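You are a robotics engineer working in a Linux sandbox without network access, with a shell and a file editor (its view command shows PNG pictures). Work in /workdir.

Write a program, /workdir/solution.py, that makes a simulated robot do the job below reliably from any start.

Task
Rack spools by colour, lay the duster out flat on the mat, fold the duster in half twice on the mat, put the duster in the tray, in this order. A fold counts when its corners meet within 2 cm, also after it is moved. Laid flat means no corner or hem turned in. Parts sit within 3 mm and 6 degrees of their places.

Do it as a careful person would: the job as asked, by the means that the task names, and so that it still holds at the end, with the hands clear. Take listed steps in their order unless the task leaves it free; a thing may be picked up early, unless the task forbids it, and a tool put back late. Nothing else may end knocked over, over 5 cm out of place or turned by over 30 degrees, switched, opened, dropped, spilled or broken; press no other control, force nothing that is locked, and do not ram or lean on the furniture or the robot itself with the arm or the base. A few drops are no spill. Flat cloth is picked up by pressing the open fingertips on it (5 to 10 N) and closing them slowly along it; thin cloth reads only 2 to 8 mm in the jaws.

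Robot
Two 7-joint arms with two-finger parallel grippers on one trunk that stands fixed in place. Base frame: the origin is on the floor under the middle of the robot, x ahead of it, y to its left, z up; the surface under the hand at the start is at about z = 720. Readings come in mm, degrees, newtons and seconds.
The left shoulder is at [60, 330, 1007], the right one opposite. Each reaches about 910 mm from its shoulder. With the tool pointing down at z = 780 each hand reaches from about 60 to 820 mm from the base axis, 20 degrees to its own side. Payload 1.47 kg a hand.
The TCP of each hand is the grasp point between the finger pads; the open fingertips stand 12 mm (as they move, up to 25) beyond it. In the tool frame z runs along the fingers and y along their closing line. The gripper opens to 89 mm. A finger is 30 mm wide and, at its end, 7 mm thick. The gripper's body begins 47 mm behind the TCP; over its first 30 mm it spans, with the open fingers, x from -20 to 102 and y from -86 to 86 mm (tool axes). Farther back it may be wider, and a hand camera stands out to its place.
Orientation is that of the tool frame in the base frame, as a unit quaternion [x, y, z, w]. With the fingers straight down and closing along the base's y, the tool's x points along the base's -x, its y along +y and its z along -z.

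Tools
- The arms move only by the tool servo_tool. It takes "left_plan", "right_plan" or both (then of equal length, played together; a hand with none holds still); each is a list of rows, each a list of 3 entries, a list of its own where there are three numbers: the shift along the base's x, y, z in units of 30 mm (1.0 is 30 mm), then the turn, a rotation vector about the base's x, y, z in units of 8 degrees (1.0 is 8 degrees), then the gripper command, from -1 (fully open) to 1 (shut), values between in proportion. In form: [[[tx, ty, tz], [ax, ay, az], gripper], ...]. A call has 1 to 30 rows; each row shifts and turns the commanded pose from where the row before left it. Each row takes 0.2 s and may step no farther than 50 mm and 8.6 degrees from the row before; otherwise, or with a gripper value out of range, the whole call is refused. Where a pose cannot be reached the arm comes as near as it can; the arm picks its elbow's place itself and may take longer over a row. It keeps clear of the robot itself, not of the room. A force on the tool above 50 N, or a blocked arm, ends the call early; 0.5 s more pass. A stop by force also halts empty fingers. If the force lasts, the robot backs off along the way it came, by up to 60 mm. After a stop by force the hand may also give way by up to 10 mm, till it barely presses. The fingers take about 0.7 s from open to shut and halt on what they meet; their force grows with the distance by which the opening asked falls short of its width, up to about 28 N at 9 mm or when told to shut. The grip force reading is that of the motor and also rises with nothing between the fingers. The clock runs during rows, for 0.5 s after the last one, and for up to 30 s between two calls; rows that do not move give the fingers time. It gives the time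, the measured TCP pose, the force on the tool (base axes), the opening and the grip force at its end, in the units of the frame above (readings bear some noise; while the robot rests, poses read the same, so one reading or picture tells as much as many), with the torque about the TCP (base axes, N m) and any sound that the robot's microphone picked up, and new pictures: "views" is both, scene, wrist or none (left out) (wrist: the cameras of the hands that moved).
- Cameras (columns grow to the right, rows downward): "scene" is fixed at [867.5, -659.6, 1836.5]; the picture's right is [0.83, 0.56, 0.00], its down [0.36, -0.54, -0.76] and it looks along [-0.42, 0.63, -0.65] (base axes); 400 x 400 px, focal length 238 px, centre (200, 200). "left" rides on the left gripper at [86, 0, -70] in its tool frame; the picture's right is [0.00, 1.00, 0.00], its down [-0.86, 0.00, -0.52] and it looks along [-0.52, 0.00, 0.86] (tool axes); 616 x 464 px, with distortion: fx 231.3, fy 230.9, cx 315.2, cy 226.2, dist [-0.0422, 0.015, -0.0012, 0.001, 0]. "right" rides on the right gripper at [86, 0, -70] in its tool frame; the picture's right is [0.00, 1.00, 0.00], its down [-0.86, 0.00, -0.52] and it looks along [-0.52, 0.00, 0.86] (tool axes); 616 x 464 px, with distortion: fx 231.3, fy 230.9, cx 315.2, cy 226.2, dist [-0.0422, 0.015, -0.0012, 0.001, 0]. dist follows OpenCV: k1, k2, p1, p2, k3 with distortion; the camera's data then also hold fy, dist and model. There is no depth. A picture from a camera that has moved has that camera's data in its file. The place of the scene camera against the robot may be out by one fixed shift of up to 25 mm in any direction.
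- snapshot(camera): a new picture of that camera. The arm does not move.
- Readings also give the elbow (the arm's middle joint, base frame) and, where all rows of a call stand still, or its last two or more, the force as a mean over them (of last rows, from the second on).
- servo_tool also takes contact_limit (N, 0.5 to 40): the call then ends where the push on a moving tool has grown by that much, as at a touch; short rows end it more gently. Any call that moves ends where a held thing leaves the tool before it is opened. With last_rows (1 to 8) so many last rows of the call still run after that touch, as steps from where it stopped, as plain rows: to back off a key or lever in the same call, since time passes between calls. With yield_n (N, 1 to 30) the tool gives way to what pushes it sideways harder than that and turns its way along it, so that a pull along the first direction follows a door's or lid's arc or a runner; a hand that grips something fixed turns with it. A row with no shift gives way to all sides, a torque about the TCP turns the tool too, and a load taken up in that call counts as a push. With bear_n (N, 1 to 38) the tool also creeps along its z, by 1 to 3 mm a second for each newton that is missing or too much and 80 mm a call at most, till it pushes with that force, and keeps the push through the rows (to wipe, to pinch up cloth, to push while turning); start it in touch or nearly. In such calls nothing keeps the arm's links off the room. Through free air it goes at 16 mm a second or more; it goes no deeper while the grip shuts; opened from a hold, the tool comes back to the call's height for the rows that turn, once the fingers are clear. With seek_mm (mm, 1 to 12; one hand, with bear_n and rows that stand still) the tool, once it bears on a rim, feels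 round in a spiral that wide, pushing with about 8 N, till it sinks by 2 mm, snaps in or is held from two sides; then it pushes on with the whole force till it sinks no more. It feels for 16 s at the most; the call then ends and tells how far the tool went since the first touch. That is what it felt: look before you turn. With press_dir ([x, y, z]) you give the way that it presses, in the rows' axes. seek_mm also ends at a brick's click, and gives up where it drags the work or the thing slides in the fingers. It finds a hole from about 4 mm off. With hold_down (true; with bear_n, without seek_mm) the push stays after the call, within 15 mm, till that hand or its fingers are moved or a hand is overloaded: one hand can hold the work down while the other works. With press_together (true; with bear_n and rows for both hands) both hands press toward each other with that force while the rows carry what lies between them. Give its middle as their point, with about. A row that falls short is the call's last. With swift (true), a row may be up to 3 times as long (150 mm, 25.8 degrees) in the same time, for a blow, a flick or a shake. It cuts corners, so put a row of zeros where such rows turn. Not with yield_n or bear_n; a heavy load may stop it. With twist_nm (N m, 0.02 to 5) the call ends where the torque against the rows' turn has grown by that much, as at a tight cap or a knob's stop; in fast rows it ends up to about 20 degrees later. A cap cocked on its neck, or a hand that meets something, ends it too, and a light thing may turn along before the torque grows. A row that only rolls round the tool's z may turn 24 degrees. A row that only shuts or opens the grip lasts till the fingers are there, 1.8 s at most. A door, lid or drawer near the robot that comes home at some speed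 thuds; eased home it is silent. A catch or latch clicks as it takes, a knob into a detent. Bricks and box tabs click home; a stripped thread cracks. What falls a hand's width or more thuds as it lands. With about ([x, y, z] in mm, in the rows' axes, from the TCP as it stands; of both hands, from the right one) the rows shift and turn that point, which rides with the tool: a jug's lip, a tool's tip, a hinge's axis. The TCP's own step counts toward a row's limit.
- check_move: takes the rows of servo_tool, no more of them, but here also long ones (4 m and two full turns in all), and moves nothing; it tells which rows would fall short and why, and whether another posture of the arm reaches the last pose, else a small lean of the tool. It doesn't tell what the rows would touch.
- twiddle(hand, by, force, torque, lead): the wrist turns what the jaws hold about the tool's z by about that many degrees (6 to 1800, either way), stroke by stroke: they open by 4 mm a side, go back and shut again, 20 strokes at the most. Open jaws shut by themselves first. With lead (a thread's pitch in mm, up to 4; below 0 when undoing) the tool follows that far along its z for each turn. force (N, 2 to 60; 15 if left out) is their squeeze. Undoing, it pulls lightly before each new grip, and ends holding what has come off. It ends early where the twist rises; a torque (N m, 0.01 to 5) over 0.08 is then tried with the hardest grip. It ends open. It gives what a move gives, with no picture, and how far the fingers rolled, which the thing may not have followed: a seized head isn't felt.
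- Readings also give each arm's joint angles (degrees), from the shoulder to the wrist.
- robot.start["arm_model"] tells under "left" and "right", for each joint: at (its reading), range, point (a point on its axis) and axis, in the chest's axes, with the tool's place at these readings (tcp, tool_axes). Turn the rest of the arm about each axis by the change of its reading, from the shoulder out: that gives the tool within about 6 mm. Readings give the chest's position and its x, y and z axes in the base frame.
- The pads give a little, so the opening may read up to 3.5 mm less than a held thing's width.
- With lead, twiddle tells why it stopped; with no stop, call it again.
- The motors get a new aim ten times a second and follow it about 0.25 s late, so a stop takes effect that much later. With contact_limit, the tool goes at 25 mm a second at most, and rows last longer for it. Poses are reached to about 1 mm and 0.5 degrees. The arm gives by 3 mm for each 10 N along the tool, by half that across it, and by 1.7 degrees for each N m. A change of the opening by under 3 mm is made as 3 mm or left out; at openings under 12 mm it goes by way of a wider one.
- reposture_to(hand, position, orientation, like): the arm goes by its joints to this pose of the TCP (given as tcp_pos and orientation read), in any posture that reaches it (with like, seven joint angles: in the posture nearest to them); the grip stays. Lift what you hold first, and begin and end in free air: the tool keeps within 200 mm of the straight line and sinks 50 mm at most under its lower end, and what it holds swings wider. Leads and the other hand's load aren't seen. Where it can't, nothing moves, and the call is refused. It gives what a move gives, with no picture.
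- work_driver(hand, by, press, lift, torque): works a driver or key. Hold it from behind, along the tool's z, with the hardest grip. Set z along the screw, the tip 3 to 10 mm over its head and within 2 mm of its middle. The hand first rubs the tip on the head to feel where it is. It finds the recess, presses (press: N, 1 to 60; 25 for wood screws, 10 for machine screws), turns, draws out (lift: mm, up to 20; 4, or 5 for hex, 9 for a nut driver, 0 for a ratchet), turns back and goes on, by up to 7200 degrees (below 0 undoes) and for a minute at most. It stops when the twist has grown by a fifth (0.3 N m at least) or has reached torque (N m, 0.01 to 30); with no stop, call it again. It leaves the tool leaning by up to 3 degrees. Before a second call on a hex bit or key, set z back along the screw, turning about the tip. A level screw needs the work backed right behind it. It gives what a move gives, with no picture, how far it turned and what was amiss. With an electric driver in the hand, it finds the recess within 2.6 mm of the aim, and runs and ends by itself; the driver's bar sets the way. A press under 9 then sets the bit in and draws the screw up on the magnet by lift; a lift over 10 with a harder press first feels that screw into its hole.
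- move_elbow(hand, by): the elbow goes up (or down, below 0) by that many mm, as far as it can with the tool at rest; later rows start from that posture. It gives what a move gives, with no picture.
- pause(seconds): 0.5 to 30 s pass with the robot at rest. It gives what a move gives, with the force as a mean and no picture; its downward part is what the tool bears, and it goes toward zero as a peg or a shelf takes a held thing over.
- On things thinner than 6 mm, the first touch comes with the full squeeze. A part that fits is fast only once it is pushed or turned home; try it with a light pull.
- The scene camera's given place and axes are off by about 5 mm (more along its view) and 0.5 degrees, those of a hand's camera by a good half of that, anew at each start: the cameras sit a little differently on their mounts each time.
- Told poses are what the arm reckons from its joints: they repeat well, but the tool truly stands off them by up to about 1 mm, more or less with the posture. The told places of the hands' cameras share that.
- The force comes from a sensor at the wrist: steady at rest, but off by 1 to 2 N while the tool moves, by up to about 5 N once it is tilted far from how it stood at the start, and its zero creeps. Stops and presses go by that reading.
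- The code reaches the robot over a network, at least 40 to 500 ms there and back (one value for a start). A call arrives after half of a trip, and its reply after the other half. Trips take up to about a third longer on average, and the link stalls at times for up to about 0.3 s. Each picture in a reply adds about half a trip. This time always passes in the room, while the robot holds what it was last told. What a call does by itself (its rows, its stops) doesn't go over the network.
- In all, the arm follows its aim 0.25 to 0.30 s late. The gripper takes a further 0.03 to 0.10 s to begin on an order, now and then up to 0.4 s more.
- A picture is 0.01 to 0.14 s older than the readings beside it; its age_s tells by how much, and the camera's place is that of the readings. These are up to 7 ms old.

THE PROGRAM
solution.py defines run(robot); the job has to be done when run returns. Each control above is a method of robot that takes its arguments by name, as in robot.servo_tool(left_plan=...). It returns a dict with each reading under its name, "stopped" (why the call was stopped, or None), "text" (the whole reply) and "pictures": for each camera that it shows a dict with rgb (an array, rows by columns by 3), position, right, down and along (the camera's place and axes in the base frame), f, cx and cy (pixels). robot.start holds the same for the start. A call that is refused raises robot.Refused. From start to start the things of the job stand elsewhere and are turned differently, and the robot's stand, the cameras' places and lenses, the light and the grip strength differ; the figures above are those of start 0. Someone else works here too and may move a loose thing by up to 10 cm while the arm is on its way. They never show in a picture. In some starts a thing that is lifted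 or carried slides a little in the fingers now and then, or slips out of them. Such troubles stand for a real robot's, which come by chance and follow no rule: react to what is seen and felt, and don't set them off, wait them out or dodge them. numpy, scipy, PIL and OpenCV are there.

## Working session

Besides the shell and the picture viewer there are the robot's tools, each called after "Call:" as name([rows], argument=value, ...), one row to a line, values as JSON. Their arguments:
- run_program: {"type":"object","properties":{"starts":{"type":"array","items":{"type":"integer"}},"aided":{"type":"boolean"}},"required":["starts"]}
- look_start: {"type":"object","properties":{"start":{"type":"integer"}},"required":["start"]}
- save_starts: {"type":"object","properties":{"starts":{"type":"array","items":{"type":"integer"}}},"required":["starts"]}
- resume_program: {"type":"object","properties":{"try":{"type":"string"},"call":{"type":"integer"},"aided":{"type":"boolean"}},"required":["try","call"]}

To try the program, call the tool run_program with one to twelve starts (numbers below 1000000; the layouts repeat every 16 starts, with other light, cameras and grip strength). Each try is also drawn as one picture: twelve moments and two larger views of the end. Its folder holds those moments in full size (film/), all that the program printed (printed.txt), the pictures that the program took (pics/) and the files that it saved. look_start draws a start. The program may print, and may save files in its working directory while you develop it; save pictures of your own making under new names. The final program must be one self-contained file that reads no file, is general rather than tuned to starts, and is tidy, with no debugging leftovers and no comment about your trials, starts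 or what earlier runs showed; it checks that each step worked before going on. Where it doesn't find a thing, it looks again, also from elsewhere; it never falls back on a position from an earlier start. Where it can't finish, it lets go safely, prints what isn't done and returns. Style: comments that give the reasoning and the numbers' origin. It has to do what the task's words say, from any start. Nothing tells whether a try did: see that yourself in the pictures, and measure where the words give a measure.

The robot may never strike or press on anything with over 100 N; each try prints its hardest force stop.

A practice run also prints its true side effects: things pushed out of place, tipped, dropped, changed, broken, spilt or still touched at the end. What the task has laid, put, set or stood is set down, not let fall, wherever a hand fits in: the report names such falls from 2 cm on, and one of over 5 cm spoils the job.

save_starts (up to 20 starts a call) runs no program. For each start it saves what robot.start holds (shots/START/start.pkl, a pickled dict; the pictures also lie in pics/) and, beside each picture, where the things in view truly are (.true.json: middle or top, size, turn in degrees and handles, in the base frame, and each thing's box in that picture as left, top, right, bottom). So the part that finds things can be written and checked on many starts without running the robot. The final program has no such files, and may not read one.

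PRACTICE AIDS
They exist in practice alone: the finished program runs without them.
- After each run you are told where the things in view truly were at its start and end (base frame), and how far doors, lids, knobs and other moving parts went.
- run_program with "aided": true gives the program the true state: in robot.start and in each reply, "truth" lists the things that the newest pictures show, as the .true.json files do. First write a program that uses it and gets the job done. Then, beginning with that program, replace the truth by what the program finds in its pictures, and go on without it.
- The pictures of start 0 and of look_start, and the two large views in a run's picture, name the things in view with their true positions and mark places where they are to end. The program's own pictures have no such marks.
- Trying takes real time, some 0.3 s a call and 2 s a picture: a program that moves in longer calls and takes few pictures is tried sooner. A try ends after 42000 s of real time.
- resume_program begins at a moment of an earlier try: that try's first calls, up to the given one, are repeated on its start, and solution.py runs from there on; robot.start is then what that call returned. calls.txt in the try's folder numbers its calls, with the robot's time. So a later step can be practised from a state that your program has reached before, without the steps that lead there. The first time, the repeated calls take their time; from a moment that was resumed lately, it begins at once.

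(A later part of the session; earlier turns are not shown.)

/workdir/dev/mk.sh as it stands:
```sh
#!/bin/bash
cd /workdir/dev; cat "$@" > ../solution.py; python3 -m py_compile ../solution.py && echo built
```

View /workdir/dev/v/a.png

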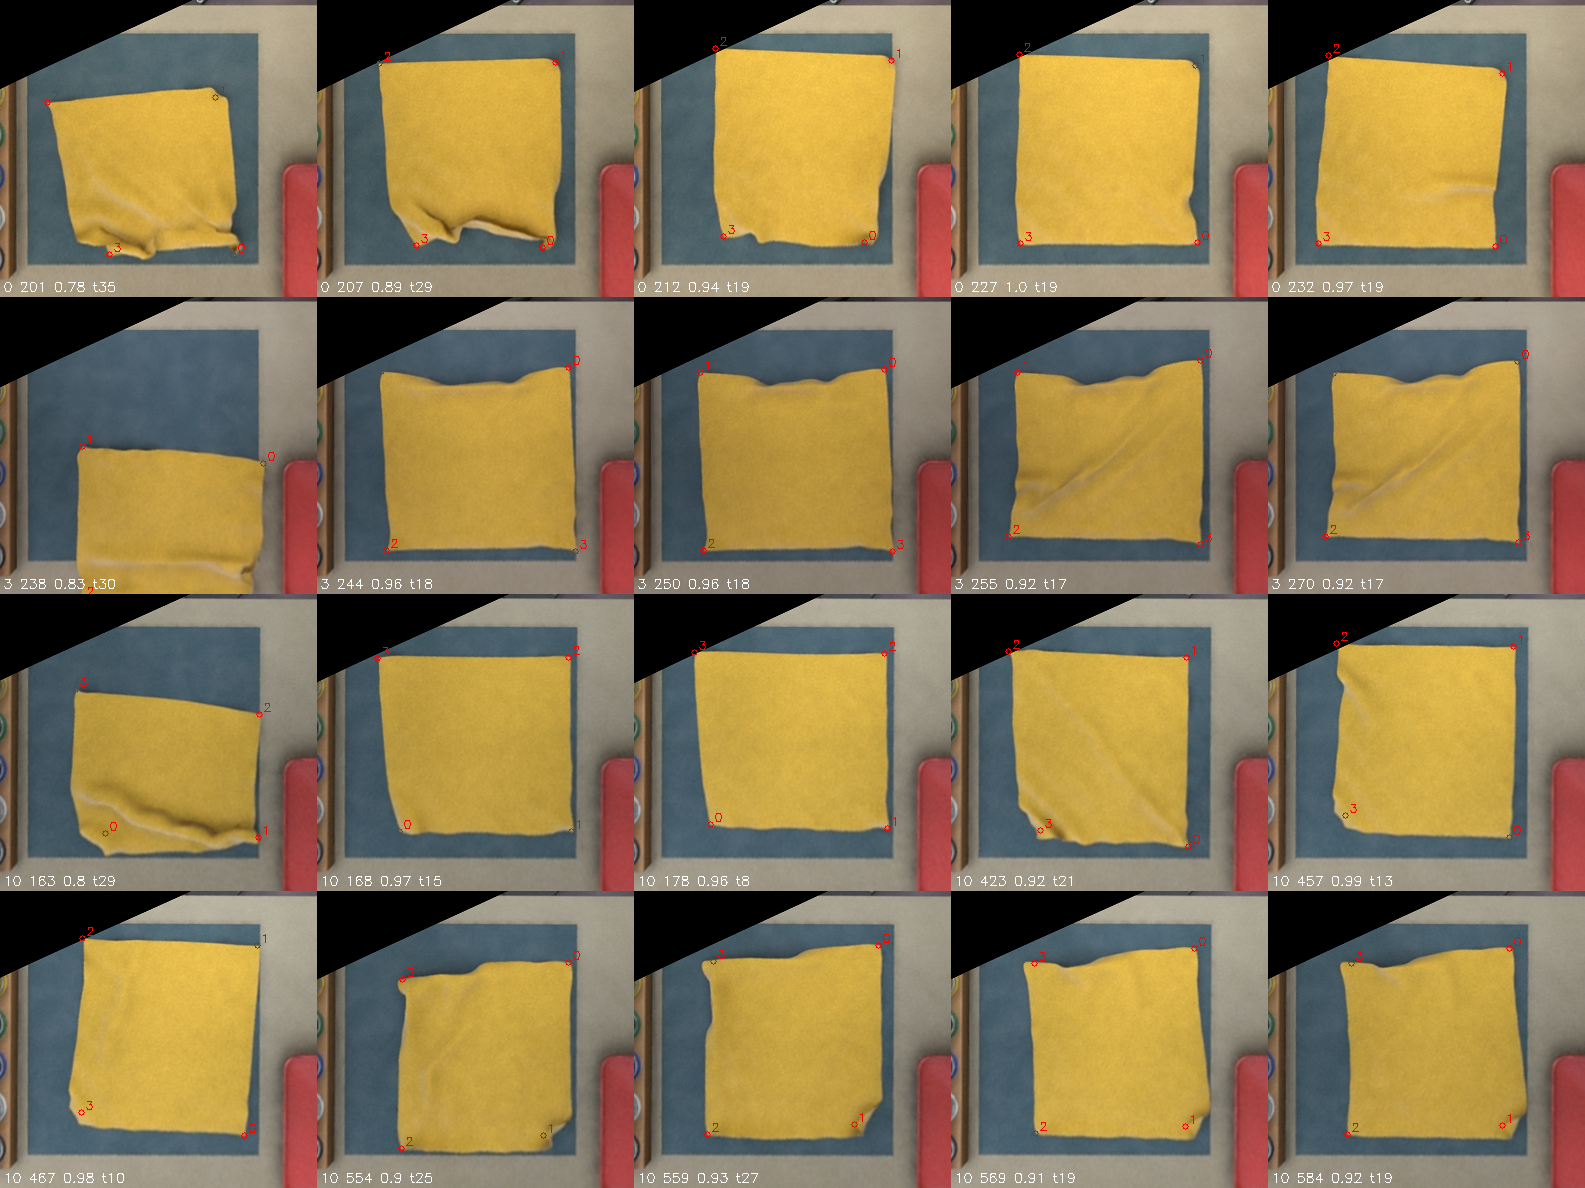

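```bash
cd /workdir; awk '/^\[24[5-9]|^\[2[56][0-9]|! 2[456]/' runs/065_start3/log.txt | grep -v "sides\|LOOK\|tidy" | cut -c1-190; awk '/^\[57[0-9]|! 57/' runs/065_start10/log.txt | grep -v "sides\|LOOK\|tidy" | cut -c1-190; grep -c "changed by as much" runs/065_start*/log.txt; grep -c "\] drag" runs/065_start*/log.txt
```

```text
   ! 24 stopped in row 18 (right hand): the force on the tool changed by as much as was asked; the commanded pose now lies on the row's line, as far along as the tool got
[245 t=661] roll side 3 at [407. -20.]
   ! 248 stopped in row 5 (right hand): the force on the tool changed by as much as was asked; the commanded pose now lies on the row's line, as far along as the tool got
[248 t=666] drag | l [400, 114, 749] y-7 l0,0 F[0.2, -0.3, 0.1] g0.0 | r [406, -82, 749] y11 l0,0 F[-1.7, 0.0, 2.6] g0.0
[250 t=669] pair (1, 3)
[253 t=675] drag | l [378, 128, 749] y-6 l0,-0 F[2.2, -0.2, 2.0] g0.0 | r [625, -135, 749] y-4 l0,0 F[1.0, 1.2, 2.1] g0.0
[255 t=679] roll side 3 at [408. -33.]
   ! 258 stopped in row 5 (left hand): the force on the tool changed by as much as was asked; the commanded pose now lies on the row's line, as far along as the tool got
[258 t=684] drag | l [392, 112, 749] y-8 l-0,0 F[0.3, -0.2, -0.1] g0.0 | r [405, -80, 750] y11 l-0,0 F[-0.3, -0.3, 0.2] g0.0
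[260 t=687] pair (0, 2)
   ! 263 stopped in row 5 (right hand): the force on the tool changed by as much as was asked; the commanded pose now lies on the row's line, as far along as the tool got
[263 t=693] drag | l [631, 124, 749] y5 l-0,0 F[0.3, 0.4, 0.8] g0.0 | r [405, -126, 749] y6 l-0,0 F[-0.3, -0.2, 0.1] g0.0
[265 t=698] roll side 3 at [405. -24.]
   ! 268 stopped in row 5 (right hand): the force on the tool changed by as much as was asked; the commanded pose now lies on the row's line, as far along as the tool got
[268 t=702] drag | l [393, 112, 749] y-8 l-0,-0 F[0.1, 1.1, 1.4] g0.0 | r [404, -80, 749] y11 l0,0 F[-0.2, -0.3, 0.1] g0.0
   ! 572 stopped in row 5 (left hand): the force on the tool changed by as much as was asked; the commanded pose now lies on the row's line, as far along as the tool got
[572 t=1450] drag | l [458, -3, 749] y-15 l-0,0 F[-1.4, 0.3, 0.5] g0.0 | r [457, -206, 747] y-7 l-0,0 F[-1.0, 0.0, 0.0] g0.0
[574 t=1454] pair (1, 2)
[577 t=1461] drag | l [729, 18, 750] y-0 l8,-4 F[-1.0, -1.8, 3.1] g0.0 | r [731, -226, 748] y-14 l0,0 F[-0.7, 1.7, 2.6] g0.0
[579 t=1466] roll side 2 at [457.  11.]
runs/065_start0/log.txt:13
runs/065_start10/log.txt:23
runs/065_start13/log.txt:13
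runs/065_start2/log.txt:11
runs/065_start3/log.txt:14
runs/065_start6/log.txt:8
runs/065_start0/log.txt:8
runs/065_start10/log.txt:35
runs/065_start13/log.txt:0
runs/065_start2/log.txt:1
runs/065_start3/log.txt:7
runs/065_start6/log.txt:4
```

```bash
cd /workdir; ls; ls src dev; wc -l src/*; cat mk.sh; cat src/a_core.py
```

```text
__pycache__
dev
mk.sh
pics
runs
shots
solution.py
src
start0
dev:
base.py
c_cloth_056.py
crop.py
e1.py
e13.py
e14.py
e15.py
e16.py
e17.py
e18.py
e19.py
e2.py
e20.py
e21.py
e22.py
e3.py
e4.py
e5.py
e6.py
e7.py
e8.py
e9.py
lg.sh
mk.sh
mont.py
off.py
prim.py
r.sh
seq.sh
t1.py
t2.py
t3.py
t4.py
t5.py
t6.py
t7.py
t8.py
top.py
tray.py
v
vis.py
wide.py
zoom.py

src:
a_core.py
b_see.py
c_bench.py
c_cloth.py
d_spool.py
r1.py
r2.py
r3.py
r4.py
r5.py
z_dev.py
  198 src/a_core.py
  153 src/b_see.py
  127 src/c_bench.py
  407 src/c_cloth.py
  395 src/d_spool.py
   14 src/r1.py
   24 src/r2.py
   11 src/r3.py
   44 src/r4.py
   24 src/r5.py
   72 src/z_dev.py
 1469 total
#!/bin/bash
cd /workdir/src; cat a_core.py b_see.py $(ls c_*.py d_*.py e_*.py 2>/dev/null) z_dev.py "$@" > ../solution.py; python3 -m py_compile ../solution.py && echo built
from itertools import combinations, product

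import numpy as np
import cv2
from scipy.optimize import least_squares, linear_sum_assignment
from scipy.spatial.transform import Rotation as Rot

L, R = HANDS = ("left", "right")
SIDE = {L: 1.0, R: -1.0}
OTHER = {L: R, R: L}
SHOULDER = {L: np.array([60.0, 330.0, 1007.0]), R: np.array([60.0, -330.0, 1007.0])}
DOWN = Rot.from_quat([0, 1, 0, 0])
OPEN = 89.0
TABLE_Z = 720.0
MAT_Z = 723.0
SQUARE = np.array([[-1.0, -1.0], [1.0, -1.0], [1.0, 1.0], [-1.0, 1.0]])


class Trouble(Exception):
    """A step did not work out; the caller lets go, looks again and decides anew."""


def V(*a):
    return np.array(a, float)


def norm(v):
    return float(np.linalg.norm(v))


def unit(v):
    return np.asarray(v, float) / (norm(v) + 1e-12)


def perp(v):
    return V(-v[1], v[0])


def heading(v):
    return float(np.degrees(np.arctan2(v[1], v[0])))


def direction(deg):
    return V(np.cos(np.radians(deg)), np.sin(np.radians(deg)))


def wrap(deg):
    return (deg + 180) % 360 - 180


def attitude(yaw, lean=(0, 0)):
    """Tool orientation. yaw: the heading the hand camera looks to. lean: the way (xy) and degrees the fingertips swing out."""
    return Rot.from_rotvec([lean[1], -lean[0], 0], degrees=True) * Rot.from_euler("z", yaw, degrees=True) * DOWN


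def azimuth(h, p):
    return heading(np.asarray(p[:2]) - SHOULDER[h][:2])


def wind(h, yaw, p):
    """The yaw's value within the one turn that the last joint allows; its stop lies where the camera faces the shoulder."""
    return azimuth(h, p) + (yaw - azimuth(h, p)) % 360 - (0 if h == L else 360)


def yaw_room(h, yaw, p):
    """Degrees left between this (wound) yaw and the last joint's nearer stop."""
    rel = (yaw - azimuth(h, p)) * SIDE[h]
    return min(rel, 360 - rel) - 5


def stretch_of(h, p, lean):
    """Shoulder to wrist, mm. The wrist lies 247 mm up the tool and 76 mm toward the shoulder; 648 is the arm's full stretch."""
    z = attitude(0, lean).apply([0, 0, 1])
    w = np.asarray(p, float) - 247 * z - SHOULDER[h]
    return norm(w - 76 * unit(w - (w @ z) * z))


def lean_for(h, p, along=None, base=(0, 0), limit=628):
    """The least outward lean (only along the given line, if any) that brings p within reach."""
    out = unit(np.asarray(p[:2], float) - SHOULDER[h][:2])
    if along is not None:
        out = along * np.sign(along @ out)
    for a in range(0, 81, 2):
        lean = base + out * a
        if stretch_of(h, p, lean) <= limit:
            break
    return lean


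def tip_length(w):
    """How far the fingertips stand beyond the TCP; the linkage swings them forward as they shut."""
    return float(np.interp(w, [0, 36, 50, 70, 84, 89], [26, 25, 23.5, 19.7, 15, 12]))


def tips_at(xy, z, yaw, lean, w):
    """The aim that puts the middle of the fingertips over xy and their lowest edge at z."""
    ax = attitude(yaw, lean).as_matrix()
    tip = ax[:, 2] * tip_length(w)
    low = abs(ax[2, 0]) * 15 + abs(ax[2, 1]) * (w / 2 + 7)
    return dict(p=V(xy[0] - tip[0], xy[1] - tip[1], z + low - tip[2]), yaw=yaw, lean=V(*lean), w=w)


class Arms:
    """Moves the hands through lists of aims, and keeps the newest readings and pictures."""

    def __init__(self, robot):
        self.robot = robot
        self.last = robot.pause(seconds=0.5)
        self.pictures = dict(robot.start["pictures"])
        self.mount = {h: np.zeros(6) for h in HANDS}
        self.asked = {h: 0.0 if self.gap(h) < 12 else self.gap(h) for h in HANDS}

    def view(self, h):
        return View(self.pictures[h], self.mount[h])

    def pos(self, h):
        return V(*self.last[h + "_tcp_pos"])

    def rot(self, h):
        return Rot.from_quat(self.last[h + "_orientation"])

    def gap(self, h):
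        return self.last[h + "_grip_width"]

    def force(self, h):
        return V(*self.last[h + "_ft_force"])

    def tips(self, h):
        return self.pos(h) + self.rot(h).apply([0, 0, tip_length(self.gap(h))])

    def yaw_lean(self, h):
        z = self.rot(h).apply([0, 0, 1])
        lean = unit(z[:2]) * np.degrees(np.arccos(np.clip(-z[2], -1, 1)))
        yaw = heading((attitude(0, lean) * DOWN.inv()).inv().apply(self.rot(h).apply([-1, 0, 0])))
        by_joint = azimuth(h, self.pos(h)) + (180 + self.last[h + "_joint angles"][6]) * SIDE[h]
        return by_joint + wrap(yaw - by_joint), lean

    def call(self, name, **kw):
        reply = getattr(self.robot, name)(**kw)
        self.pictures.update(reply.get("pictures") or {})
        if name not in ("snapshot", "check_move"):
            self.last = reply
        return reply

    def rows(self, legs, step, turn):
        """A leg maps hands to aims: p (place), z (height), d (shift), yaw, lean, w (opening); "rows" and "step" slow it."""
        hands = [h for h in HANDS if any(h in leg for leg in legs)]
        now = {h: np.r_[self.pos(h), self.yaw_lean(h)[0], self.yaw_lean(h)[1], self.asked[h]] for h in hands}
        rows = {h: [] for h in hands}
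        for leg in legs:
            goal, n = {}, leg.get("rows", 1)
            for h in hands:
                g, aim = now[h].copy(), leg.get(h, {})
                g[:3] = aim.get("p", g[:3]) + aim.get("d", 0)
                g[2], g[3], g[4:6], g[6] = aim.get("z", g[2]), aim.get("yaw", g[3]), aim.get("lean", g[4:6]), aim.get("w", g[6])
                e = g - now[h]
                n = max(n, int(np.ceil(norm(e[:3]) / leg.get("step", step))), int(np.ceil((abs(e[3]) + norm(e[4:6])) / turn)))
                goal[h] = g
            for h in hands:
                path = np.linspace(now[h], goal[h], n + 1)
                for a, b in zip(path, path[1:]):
                    spin = (attitude(b[3], b[4:6]) * attitude(a[3], a[4:6]).inv()).as_rotvec(degrees=True)
                    rows[h].append([((b - a)[:3] / 30).tolist(), (spin / 8).tolist(), float(np.clip(1 - 2 * b[6] / OPEN, -1, 1))])
            now = goal
        return rows

    def move(self, *legs, step=40.0, turn=8.0, views="none", may_stop=False, **options):
        """Plays the legs. A stop or a pose out of reach raises Trouble, unless a stop is what the move is for."""
        rows = self.rows(legs, step, turn)
        total = len(next(iter(rows.values())))
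        for i in range(0, total, 30):
            plan = {h + "_plan": rows[h][i:i + 30] for h in rows}
            reply = self.call("servo_tool", views=views if i + 30 >= total else "none", **plan, **options)
            short = "out of reach" in reply["text"]
            for h in rows:
                self.asked[h] = (1 - plan[h + "_plan"][-1][2]) * OPEN / 2
                if (short or reply["stopped"]) and abs(self.asked[h] - self.gap(h)) > 8 and self.asked[h] > 0:
                    self.asked[h] = self.gap(h) if self.gap(h) > 12 else 0.0
            if short or (reply["stopped"] and not may_stop):
                raise Trouble(reply["stopped"] or "out of reach")
            if reply["stopped"]:
                break
        return reply

    def travel(self, *legs, **options):
        """A quick move through free air; the still row at its end stops it from cutting the corner."""
        return self.move(*legs, {h: {} for h in HANDS if any(h in leg for leg in legs)}, step=100, turn=22, swift=True, **options)

    def tidy(self, h):
        """In high, free air: brings an elbow that has drifted aside back up, as it would run the first joint into its stop at far reach."""
        joints = self.last[h + "_joint angles"]
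        if abs(joints[2]) > 60:
            like = [-SIDE[h] * azimuth(h, self.pos(h)), 10, 0, 100, 0, 75, joints[6]]
            try:
                self.call("reposture_to", hand=h, position=self.pos(h).tolist(), orientation=self.rot(h).as_quat().tolist(), like=like)
            except self.robot.Refused:
                pass
            log("   tidy", h, joints, self.last[h + "_joint angles"])  # dev
```

```bash
cd /workdir; cat src/b_see.py src/c_bench.py
```

```text
def level(xy, z):
    xy = np.asarray(xy, float)
    return np.concatenate([xy, np.full(xy.shape[:-1] + (1,), z)], -1)


class View:
    """One picture with its camera: maps between pixels and the base frame."""

    def __init__(self, pic, mount=(0, 0, 0, 0, 0, 0)):
        """mount: how far the camera sits off its told place, in its own axes: three shifts (mm), three turns (degrees)."""
        self.rgb = np.asarray(pic["rgb"])
        told = np.array([pic["right"], pic["down"], pic["along"]], float)
        self.eye = V(*pic["position"]) + V(*mount[:3]) @ told
        self.axes = Rot.from_rotvec(mount[3:], degrees=True).as_matrix().T @ told
        self.K = np.array([[pic["f"], 0, pic["cx"] - 0.5], [0, pic.get("fy", pic["f"]), pic["cy"] - 0.5], [0, 0, 1.0]])
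        self.dist = np.array(pic.get("dist", np.zeros(5)), float)

    def pixels(self, pts):
        q = (np.asarray(pts, float) - self.eye) @ self.axes.T
        depth = np.maximum(q[..., 2], 1e-6)
        x, y = q[..., 0] / depth, q[..., 1] / depth
        outside = x * x + y * y > 4.0
        x, y = np.where(outside, 3.0, x), np.where(outside, 3.0, y)
        r2 = x * x + y * y
        k1, k2, p1, p2, k3 = self.dist
        k = 1 + r2 * (k1 + r2 * (k2 + r2 * k3))
        u = x * k + 2 * p1 * x * y + p2 * (r2 + 2 * x * x)
        v = y * k + p1 * (r2 + 2 * y * y) + 2 * p2 * x * y
        return np.stack([self.K[0, 0] * u + self.K[0, 2], self.K[1, 1] * v + self.K[1, 2]], -1)

    def rays(self, px):
        n = cv2.undistortPointsIter(np.asarray(px, float).reshape(-1, 1, 2), self.K, self.dist, None, None, (3, 20, 1e-9)).reshape(-1, 2)
        return np.c_[n, np.ones(len(n))] @ self.axes

    def on_plane(self, px, z):
        d = self.rays(px)
        return self.eye + d * ((z - self.eye[2]) / d[:, 2])[:, None]

    def sample(self, pts):
        """The colours at these points of the room (an array of rows by columns by 3), and which of them the picture shows."""
        px = self.pixels(pts).astype(np.float32)
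        return cv2.remap(self.rgb, px, None, cv2.INTER_CUBIC), cv2.remap(self.clear(), px, None, cv2.INTER_LINEAR) == 255

    def clear(self):
        """Pixels that the hand's own open fingers and body leave free."""
        v, u = np.indices(self.rgb.shape[:2])
        du, dv = abs(u - self.K[0, 2]), v - self.K[1, 2]
        return ((dv < 35) | ((du < 66) & (dv < 170))).astype(np.uint8) * 255


class Plan:
    """A grid on a level z, rows along x and columns along y, onto which pictures are redrawn as seen from straight above."""

    def __init__(self, centre, half, z, scale=1.0):
        half = np.broadcast_to(half, 2)
        self.z, self.scale = z, scale
        self.origin = np.asarray(centre[:2], float) - half
        self.xy = np.stack(np.meshgrid(*[self.origin[i] + scale * np.arange(int(2 * half[i] / scale) + 1) for i in (0, 1)], indexing="ij"), -1)

    def draw(self, view):
        """The picture on this grid, and where it shows anything."""
        return view.sample(level(self.xy, self.z))

    def mm(self, col_row):
        return self.origin + self.scale * np.asarray(col_row, float)[..., ::-1]

    def cell(self, xy):
        return ((np.asarray(xy, float)[..., :2] - self.origin) / self.scale)[..., ::-1]


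def yellowness(rgb):
    c = rgb.astype(np.float32) + 4
    return (c[..., 0] + c[..., 1] - 2 * c[..., 2]) / c.sum(-1)


def largest(mask):
    n, label, stats, _ = cv2.connectedComponentsWithStats(mask.astype(np.uint8))
    return label == 1 + np.argmax(stats[1:, 4]) if n > 1 else mask


class Outline:
    """The duster's shape on the table, from one or two pictures."""

    def __init__(self, views, mat, z=724.5):
        self.plan = plan = Plan(mat[:2] + V(0, 170), (320, 440), z)
        votes, seen = 0, 0
        for view in views:
            rgb, clear = plan.draw(view)
            soft = cv2.GaussianBlur(rgb, (0, 0), 1.0)
            votes = votes + (clear & (yellowness(soft) > 0.28) & (soft[..., 1] > 0.62 * soft[..., 0]))
            seen = seen + clear.astype(int)
        mask = cv2.morphologyEx(((votes == seen) & (seen > 0)).astype(np.uint8), cv2.MORPH_OPEN, np.ones((3, 3)))
        rims = cv2.findContours(mask, cv2.RETR_EXTERNAL, cv2.CHAIN_APPROX_NONE)[0]
        if not rims or max(map(cv2.contourArea, rims)) < 3000:
            raise Trouble("the duster is not in view")
        rim = max(rims, key=cv2.contourArea)
        self.mask = cv2.drawContours(np.zeros_like(mask), [rim], -1, 1, -1)
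        self.area = float(self.mask.sum())
        self.centre = plan.xy[self.mask > 0].mean(0)
        self.depth = cv2.distanceTransform(self.mask, cv2.DIST_L2, 5)
        self.rim = plan.mm(rim[:, 0])
        self.polygon = plan.mm(cv2.approxPolyDP(rim, 6.0, True)[:, 0])
        if cv2.contourArea(self.polygon.astype(np.float32), True) < 0:
            self.polygon = self.polygon[::-1]

    def inside(self, xy):
        """How far a point lies within the outline, 0 if outside."""
        c, r = np.round(self.plan.cell(xy)).astype(int)
        return float(self.depth[r, c]) if 0 <= r < self.depth.shape[0] and 0 <= c < self.depth.shape[1] else 0.0

    def wedge(self, tip, radius=40):
        """The way into the cloth from a point of the rim, and the angle that the cloth fills there."""
        pts = self.plan.xy[self.mask > 0]
        near = pts[np.linalg.norm(pts - tip, axis=1) < radius]
        return unit(near.mean(0) - tip), len(near) / (np.pi * radius ** 2) * 360

    def corners(self):
        """The four rim points that span the most: near right, far right, far left, near left."""
        hull = cv2.approxPolyDP(cv2.convexHull(self.rim.astype(np.float32)), 1.5, True)[:, 0].astype(float)
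        quads = hull[np.array(list(combinations(range(len(hull)), 4)))]
        d1, d2 = quads[:, 2] - quads[:, 0], quads[:, 3] - quads[:, 1]
        quad = quads[np.argmax(abs(d1[:, 0] * d2[:, 1] - d1[:, 1] * d2[:, 0]))]
        quad = quad[np.argsort([heading(c - quad.mean(0)) for c in quad])]
        return np.roll(quad, -np.argmax([np.sum(np.roll(quad, -k, 0) * SQUARE) for k in range(4)]), 0)

    def best_corner(self, cost=lambda c: 0):
        """The rim point most like a true corner: square close up and farther in, and standing well out. With the way in from it."""
        def fault(c):
            return abs(self.wedge(c, 12)[1] - 97) + abs(self.wedge(c, 26)[1] - 88) - 0.25 * norm(c - self.centre) + cost(c)
        rough = min(self.polygon, key=fault)
        inward = self.wedge(rough, 26)[0]
        return min(self.rim[np.linalg.norm(self.rim - rough, axis=1) < 8], key=lambda c: c @ inward), inward

    def frame(self):
        """Where the straight lines along the four sides cross, and how far the rim falls short of each crossing and each side."""
        quad, lines, dents = self.corners(), [], []
        for a, b in zip(quad, np.roll(quad, -1, 0)):
            u = unit(b - a)
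            along, inward = (self.rim - a) @ u, (self.rim - a) @ perp(u)
            side = (along > 12) & (along < norm(b - a) - 12) & (abs(inward) < 45)
            if side.sum() < 20:
                return quad, np.full(4, 99.0), np.full(4, 99.0)
            keep = side
            for _ in range(4):
                line = np.polyfit(along[keep], inward[keep], 1)
                off = inward - np.polyval(line, along)
                keep = side & (off < np.percentile(off[side], 60) + 0.5)
            lines.append((a + perp(u) * line[1], u + perp(u) * line[0]))
            dents.append(off[side].max())
        quad = np.array([p + d * np.linalg.solve(np.c_[d, -e], q - p)[0] for (p, d), (q, e) in zip(lines, np.roll(lines, 1, 0))])
        return quad, np.linalg.norm(self.rim - quad[:, None], axis=2).min(1), np.array(dents)


RIM_Z = MAT_Z - 1.5


def blueness(rgb):
    c = rgb.astype(np.float32) + 4
    return (c[..., 2] - c[..., 0]) / c.sum(-1)


def rough_mat(views):
    """The big blue square on the table: x, y, turn and half side, good to some millimetres. None if it isn't seen whole."""
    plan = Plan((600, 0), (400, 700), MAT_Z, 3.0)
    mask = np.zeros(plan.xy.shape[:2], bool)
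    for view in views:
        rgb, clear = plan.draw(view)
        blue = cv2.GaussianBlur(blueness(rgb), (0, 0), 1.0)
        mask |= clear & (blue > np.median(blue[clear]) + 0.08) & (rgb[..., 1] > rgb[..., 0])
    mask = cv2.morphologyEx(mask.astype(np.uint8), cv2.MORPH_OPEN, np.ones((9, 9)))
    for rim in sorted(cv2.findContours(mask, cv2.RETR_EXTERNAL, cv2.CHAIN_APPROX_NONE)[0], key=cv2.contourArea, reverse=True):
        centre, size, turn = cv2.minAreaRect(plan.mm(rim[:, 0]).astype(np.float32))
        if 300 < min(size) and max(size) < 1.1 * min(size) and 9 * cv2.contourArea(rim) > 0.7 * size[0] * size[1]:
            return V(*centre, (turn + 45) % 90 - 45, np.mean(size) / 2)
    return None


def mat_edges(view, mat):
    """Pixels on the mat's four sides, with the side's number. Mat and table differ most in red."""
    across = np.arange(-14, 14.1, 0.5)
    found = []
    for side in range(4):
        out = direction(mat[2] + 90 * side)
        xy = mat[:2] + np.arange(15 - mat[3], mat[3] - 14, 10)[:, None, None] * perp(out) + (mat[3] + across)[:, None] * out
        rgb, clear = view.sample(level(xy, RIM_Z))
        red = cv2.blur(rgb[..., 0].astype(np.float32), (3, 1))
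        for i in np.flatnonzero(clear.all(1)):
            k = 8 + np.argmax(red[i, 12:-4] - red[i, 4:-12])
            inner, outer = rgb[i, k - 8:k - 5].mean(0), rgb[i, k + 6:k + 9].mean(0)
            if outer[0] > 1.4 * inner[0] and blueness(inner) > blueness(outer) + 0.08 and yellowness(outer) < 0.2:
                share = np.clip((red[i, k - 6:k + 7] - inner[0]) / (outer[0] - inner[0]), 0, 1)
                found.append((*view.pixels(level(xy[i, k] + out * 0.5 * (6.5 - share.sum()), RIM_Z)), side))
    return np.array(found).reshape(-1, 3)


def fit_mounts(shots, mat):
    """The two cameras' mounts and the mat that make its sides fall together in all pictures. shots: (hand, picture)."""
    edges = [mat_edges(View(pic), mat) for _, pic in shots]

    def misses(q):
        out = [q[:12] / np.tile([3, 3, 3, 0.4, 0.4, 0.4], 2)]
        for (h, pic), e in zip(shots, edges):
            if len(e):
                xy = View(pic, q[:12].reshape(2, 6)[HANDS.index(h)]).on_plane(e[:, :2], RIM_Z)[:, :2]
                out.append(np.sum((xy - q[12:14]) * direction(q[14] + 90 * e[:, 2]).T, 1) - q[15])
        return np.concatenate(out)
    fit = least_squares(misses, np.r_[np.zeros(12), mat], loss="soft_l1", f_scale=0.7, diff_step=1e-4)
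    miss = abs(fit.fun[12:])
    log("calibration", np.round(fit.x, 2).tolist(), [len(e) for e in edges], np.percentile(miss, [50, 90]).round(2))  # dev
    if len(miss) < 200 or np.median(miss) > 1.0:
        raise Trouble("the mat's sides do not agree between the pictures")
    return dict(zip(HANDS, fit.x[:12].reshape(2, 6))), fit.x[12:]


def look_from(arms, places):
    """places: hand -> (x, y, z, yaw). The still rows let the arm come to rest, as a picture is older than its pose."""
    aims = {}
    for h, (*p, yaw) in places.items():
        room = np.clip((yaw - azimuth(h, p)) * SIDE[h], 20, 340)
        aims[h] = dict(p=V(*p), yaw=azimuth(h, p) + room * SIDE[h], lean=lean_for(h, p), w=OPEN)
    arms.travel(aims, {h: {} for h in aims} | {"rows": 4}, views="wrist")
    for h in places:
        if places[h][2] > 990:
            arms.tidy(h)
    return [arms.view(h) for h in places]


def find_mat(arms):
    """Finds the mat and, from its sides as seen from three ways and heights, how the hand cameras truly sit."""
    for x, y in ((480, 0), (520, 200), (520, -200)):
        mat = rough_mat(look_from(arms, {h: (x, y + 200 * SIDE[h], 1130, 0) for h in HANDS}))
        if mat is not None:
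            break
    else:
        raise Trouble("no mat is in sight")
    shots = [(h, arms.pictures[h]) for h in HANDS]
    for ahead, aside, z, yaw in ((10, 160, 1000, 170), (-30, 130, 880, 270)):
        look_from(arms, {h: (mat[0] + ahead, mat[1] + aside * SIDE[h], z, yaw * SIDE[h]) for h in HANDS})
        shots += [(h, arms.pictures[h]) for h in HANDS]
    arms.mount, mat = fit_mounts(shots, mat)
    return mat


TRAY_SIDE, TRAY_RIM_Z = 225.0, 742.0


def tray_in(view, mat):
    """The red square in this picture, drawn at the height of its rim: x, y and turn. None if it isn't seen whole."""
    plan = Plan(mat[:2] + V(50, 250), (330, 450), TRAY_RIM_Z, 1.5)
    rgb, clear = plan.draw(view)
    c = cv2.GaussianBlur(rgb, (0, 0), 1.0).astype(np.float32) + 4
    red = clear & (c[..., 0] - c[..., 1] > 0.28 * c.sum(-1))
    for rim in cv2.findContours(red.astype(np.uint8), cv2.RETR_EXTERNAL, cv2.CHAIN_APPROX_NONE)[0]:
        centre, size, turn = cv2.minAreaRect(plan.mm(rim[:, 0]).astype(np.float32))
        if max(abs(V(*size) - TRAY_SIDE)) < 25:
            return V(*centre, (turn + 45) % 90 - 45)
    return None


def look_down(arms, xy, z):
    """The left camera's picture of this spot from nearly straight above."""
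    return look_from(arms, {L: (xy[0], xy[1] + 30, z, 90)})[0]


def find_tray(arms, mat):
    """From straight above only the rim shows in the tray's outline, so a first sight from anywhere is followed by one from there."""
    for place in ((60, 300), (0, 150), (0, 450), (100, 0)):
        tray = tray_in(look_down(arms, mat[:2] + place, 1080), mat)
        if tray is not None and (tray := tray_in(look_down(arms, tray, 980), mat)) is not None:
            say(f"tray {tray.round(1)}")  # dev
            return tray
    raise Trouble("the tray is not in sight")


def from_tray(tray, xy):
    """How far points lie from the tray's middle along its sides, whichever way is farther; 105 mm is its inner wall."""
    d = np.asarray(xy, float) - tray[:2]
    return np.maximum(abs(d @ direction(tray[2])), abs(d @ direction(tray[2] + 90)))
```

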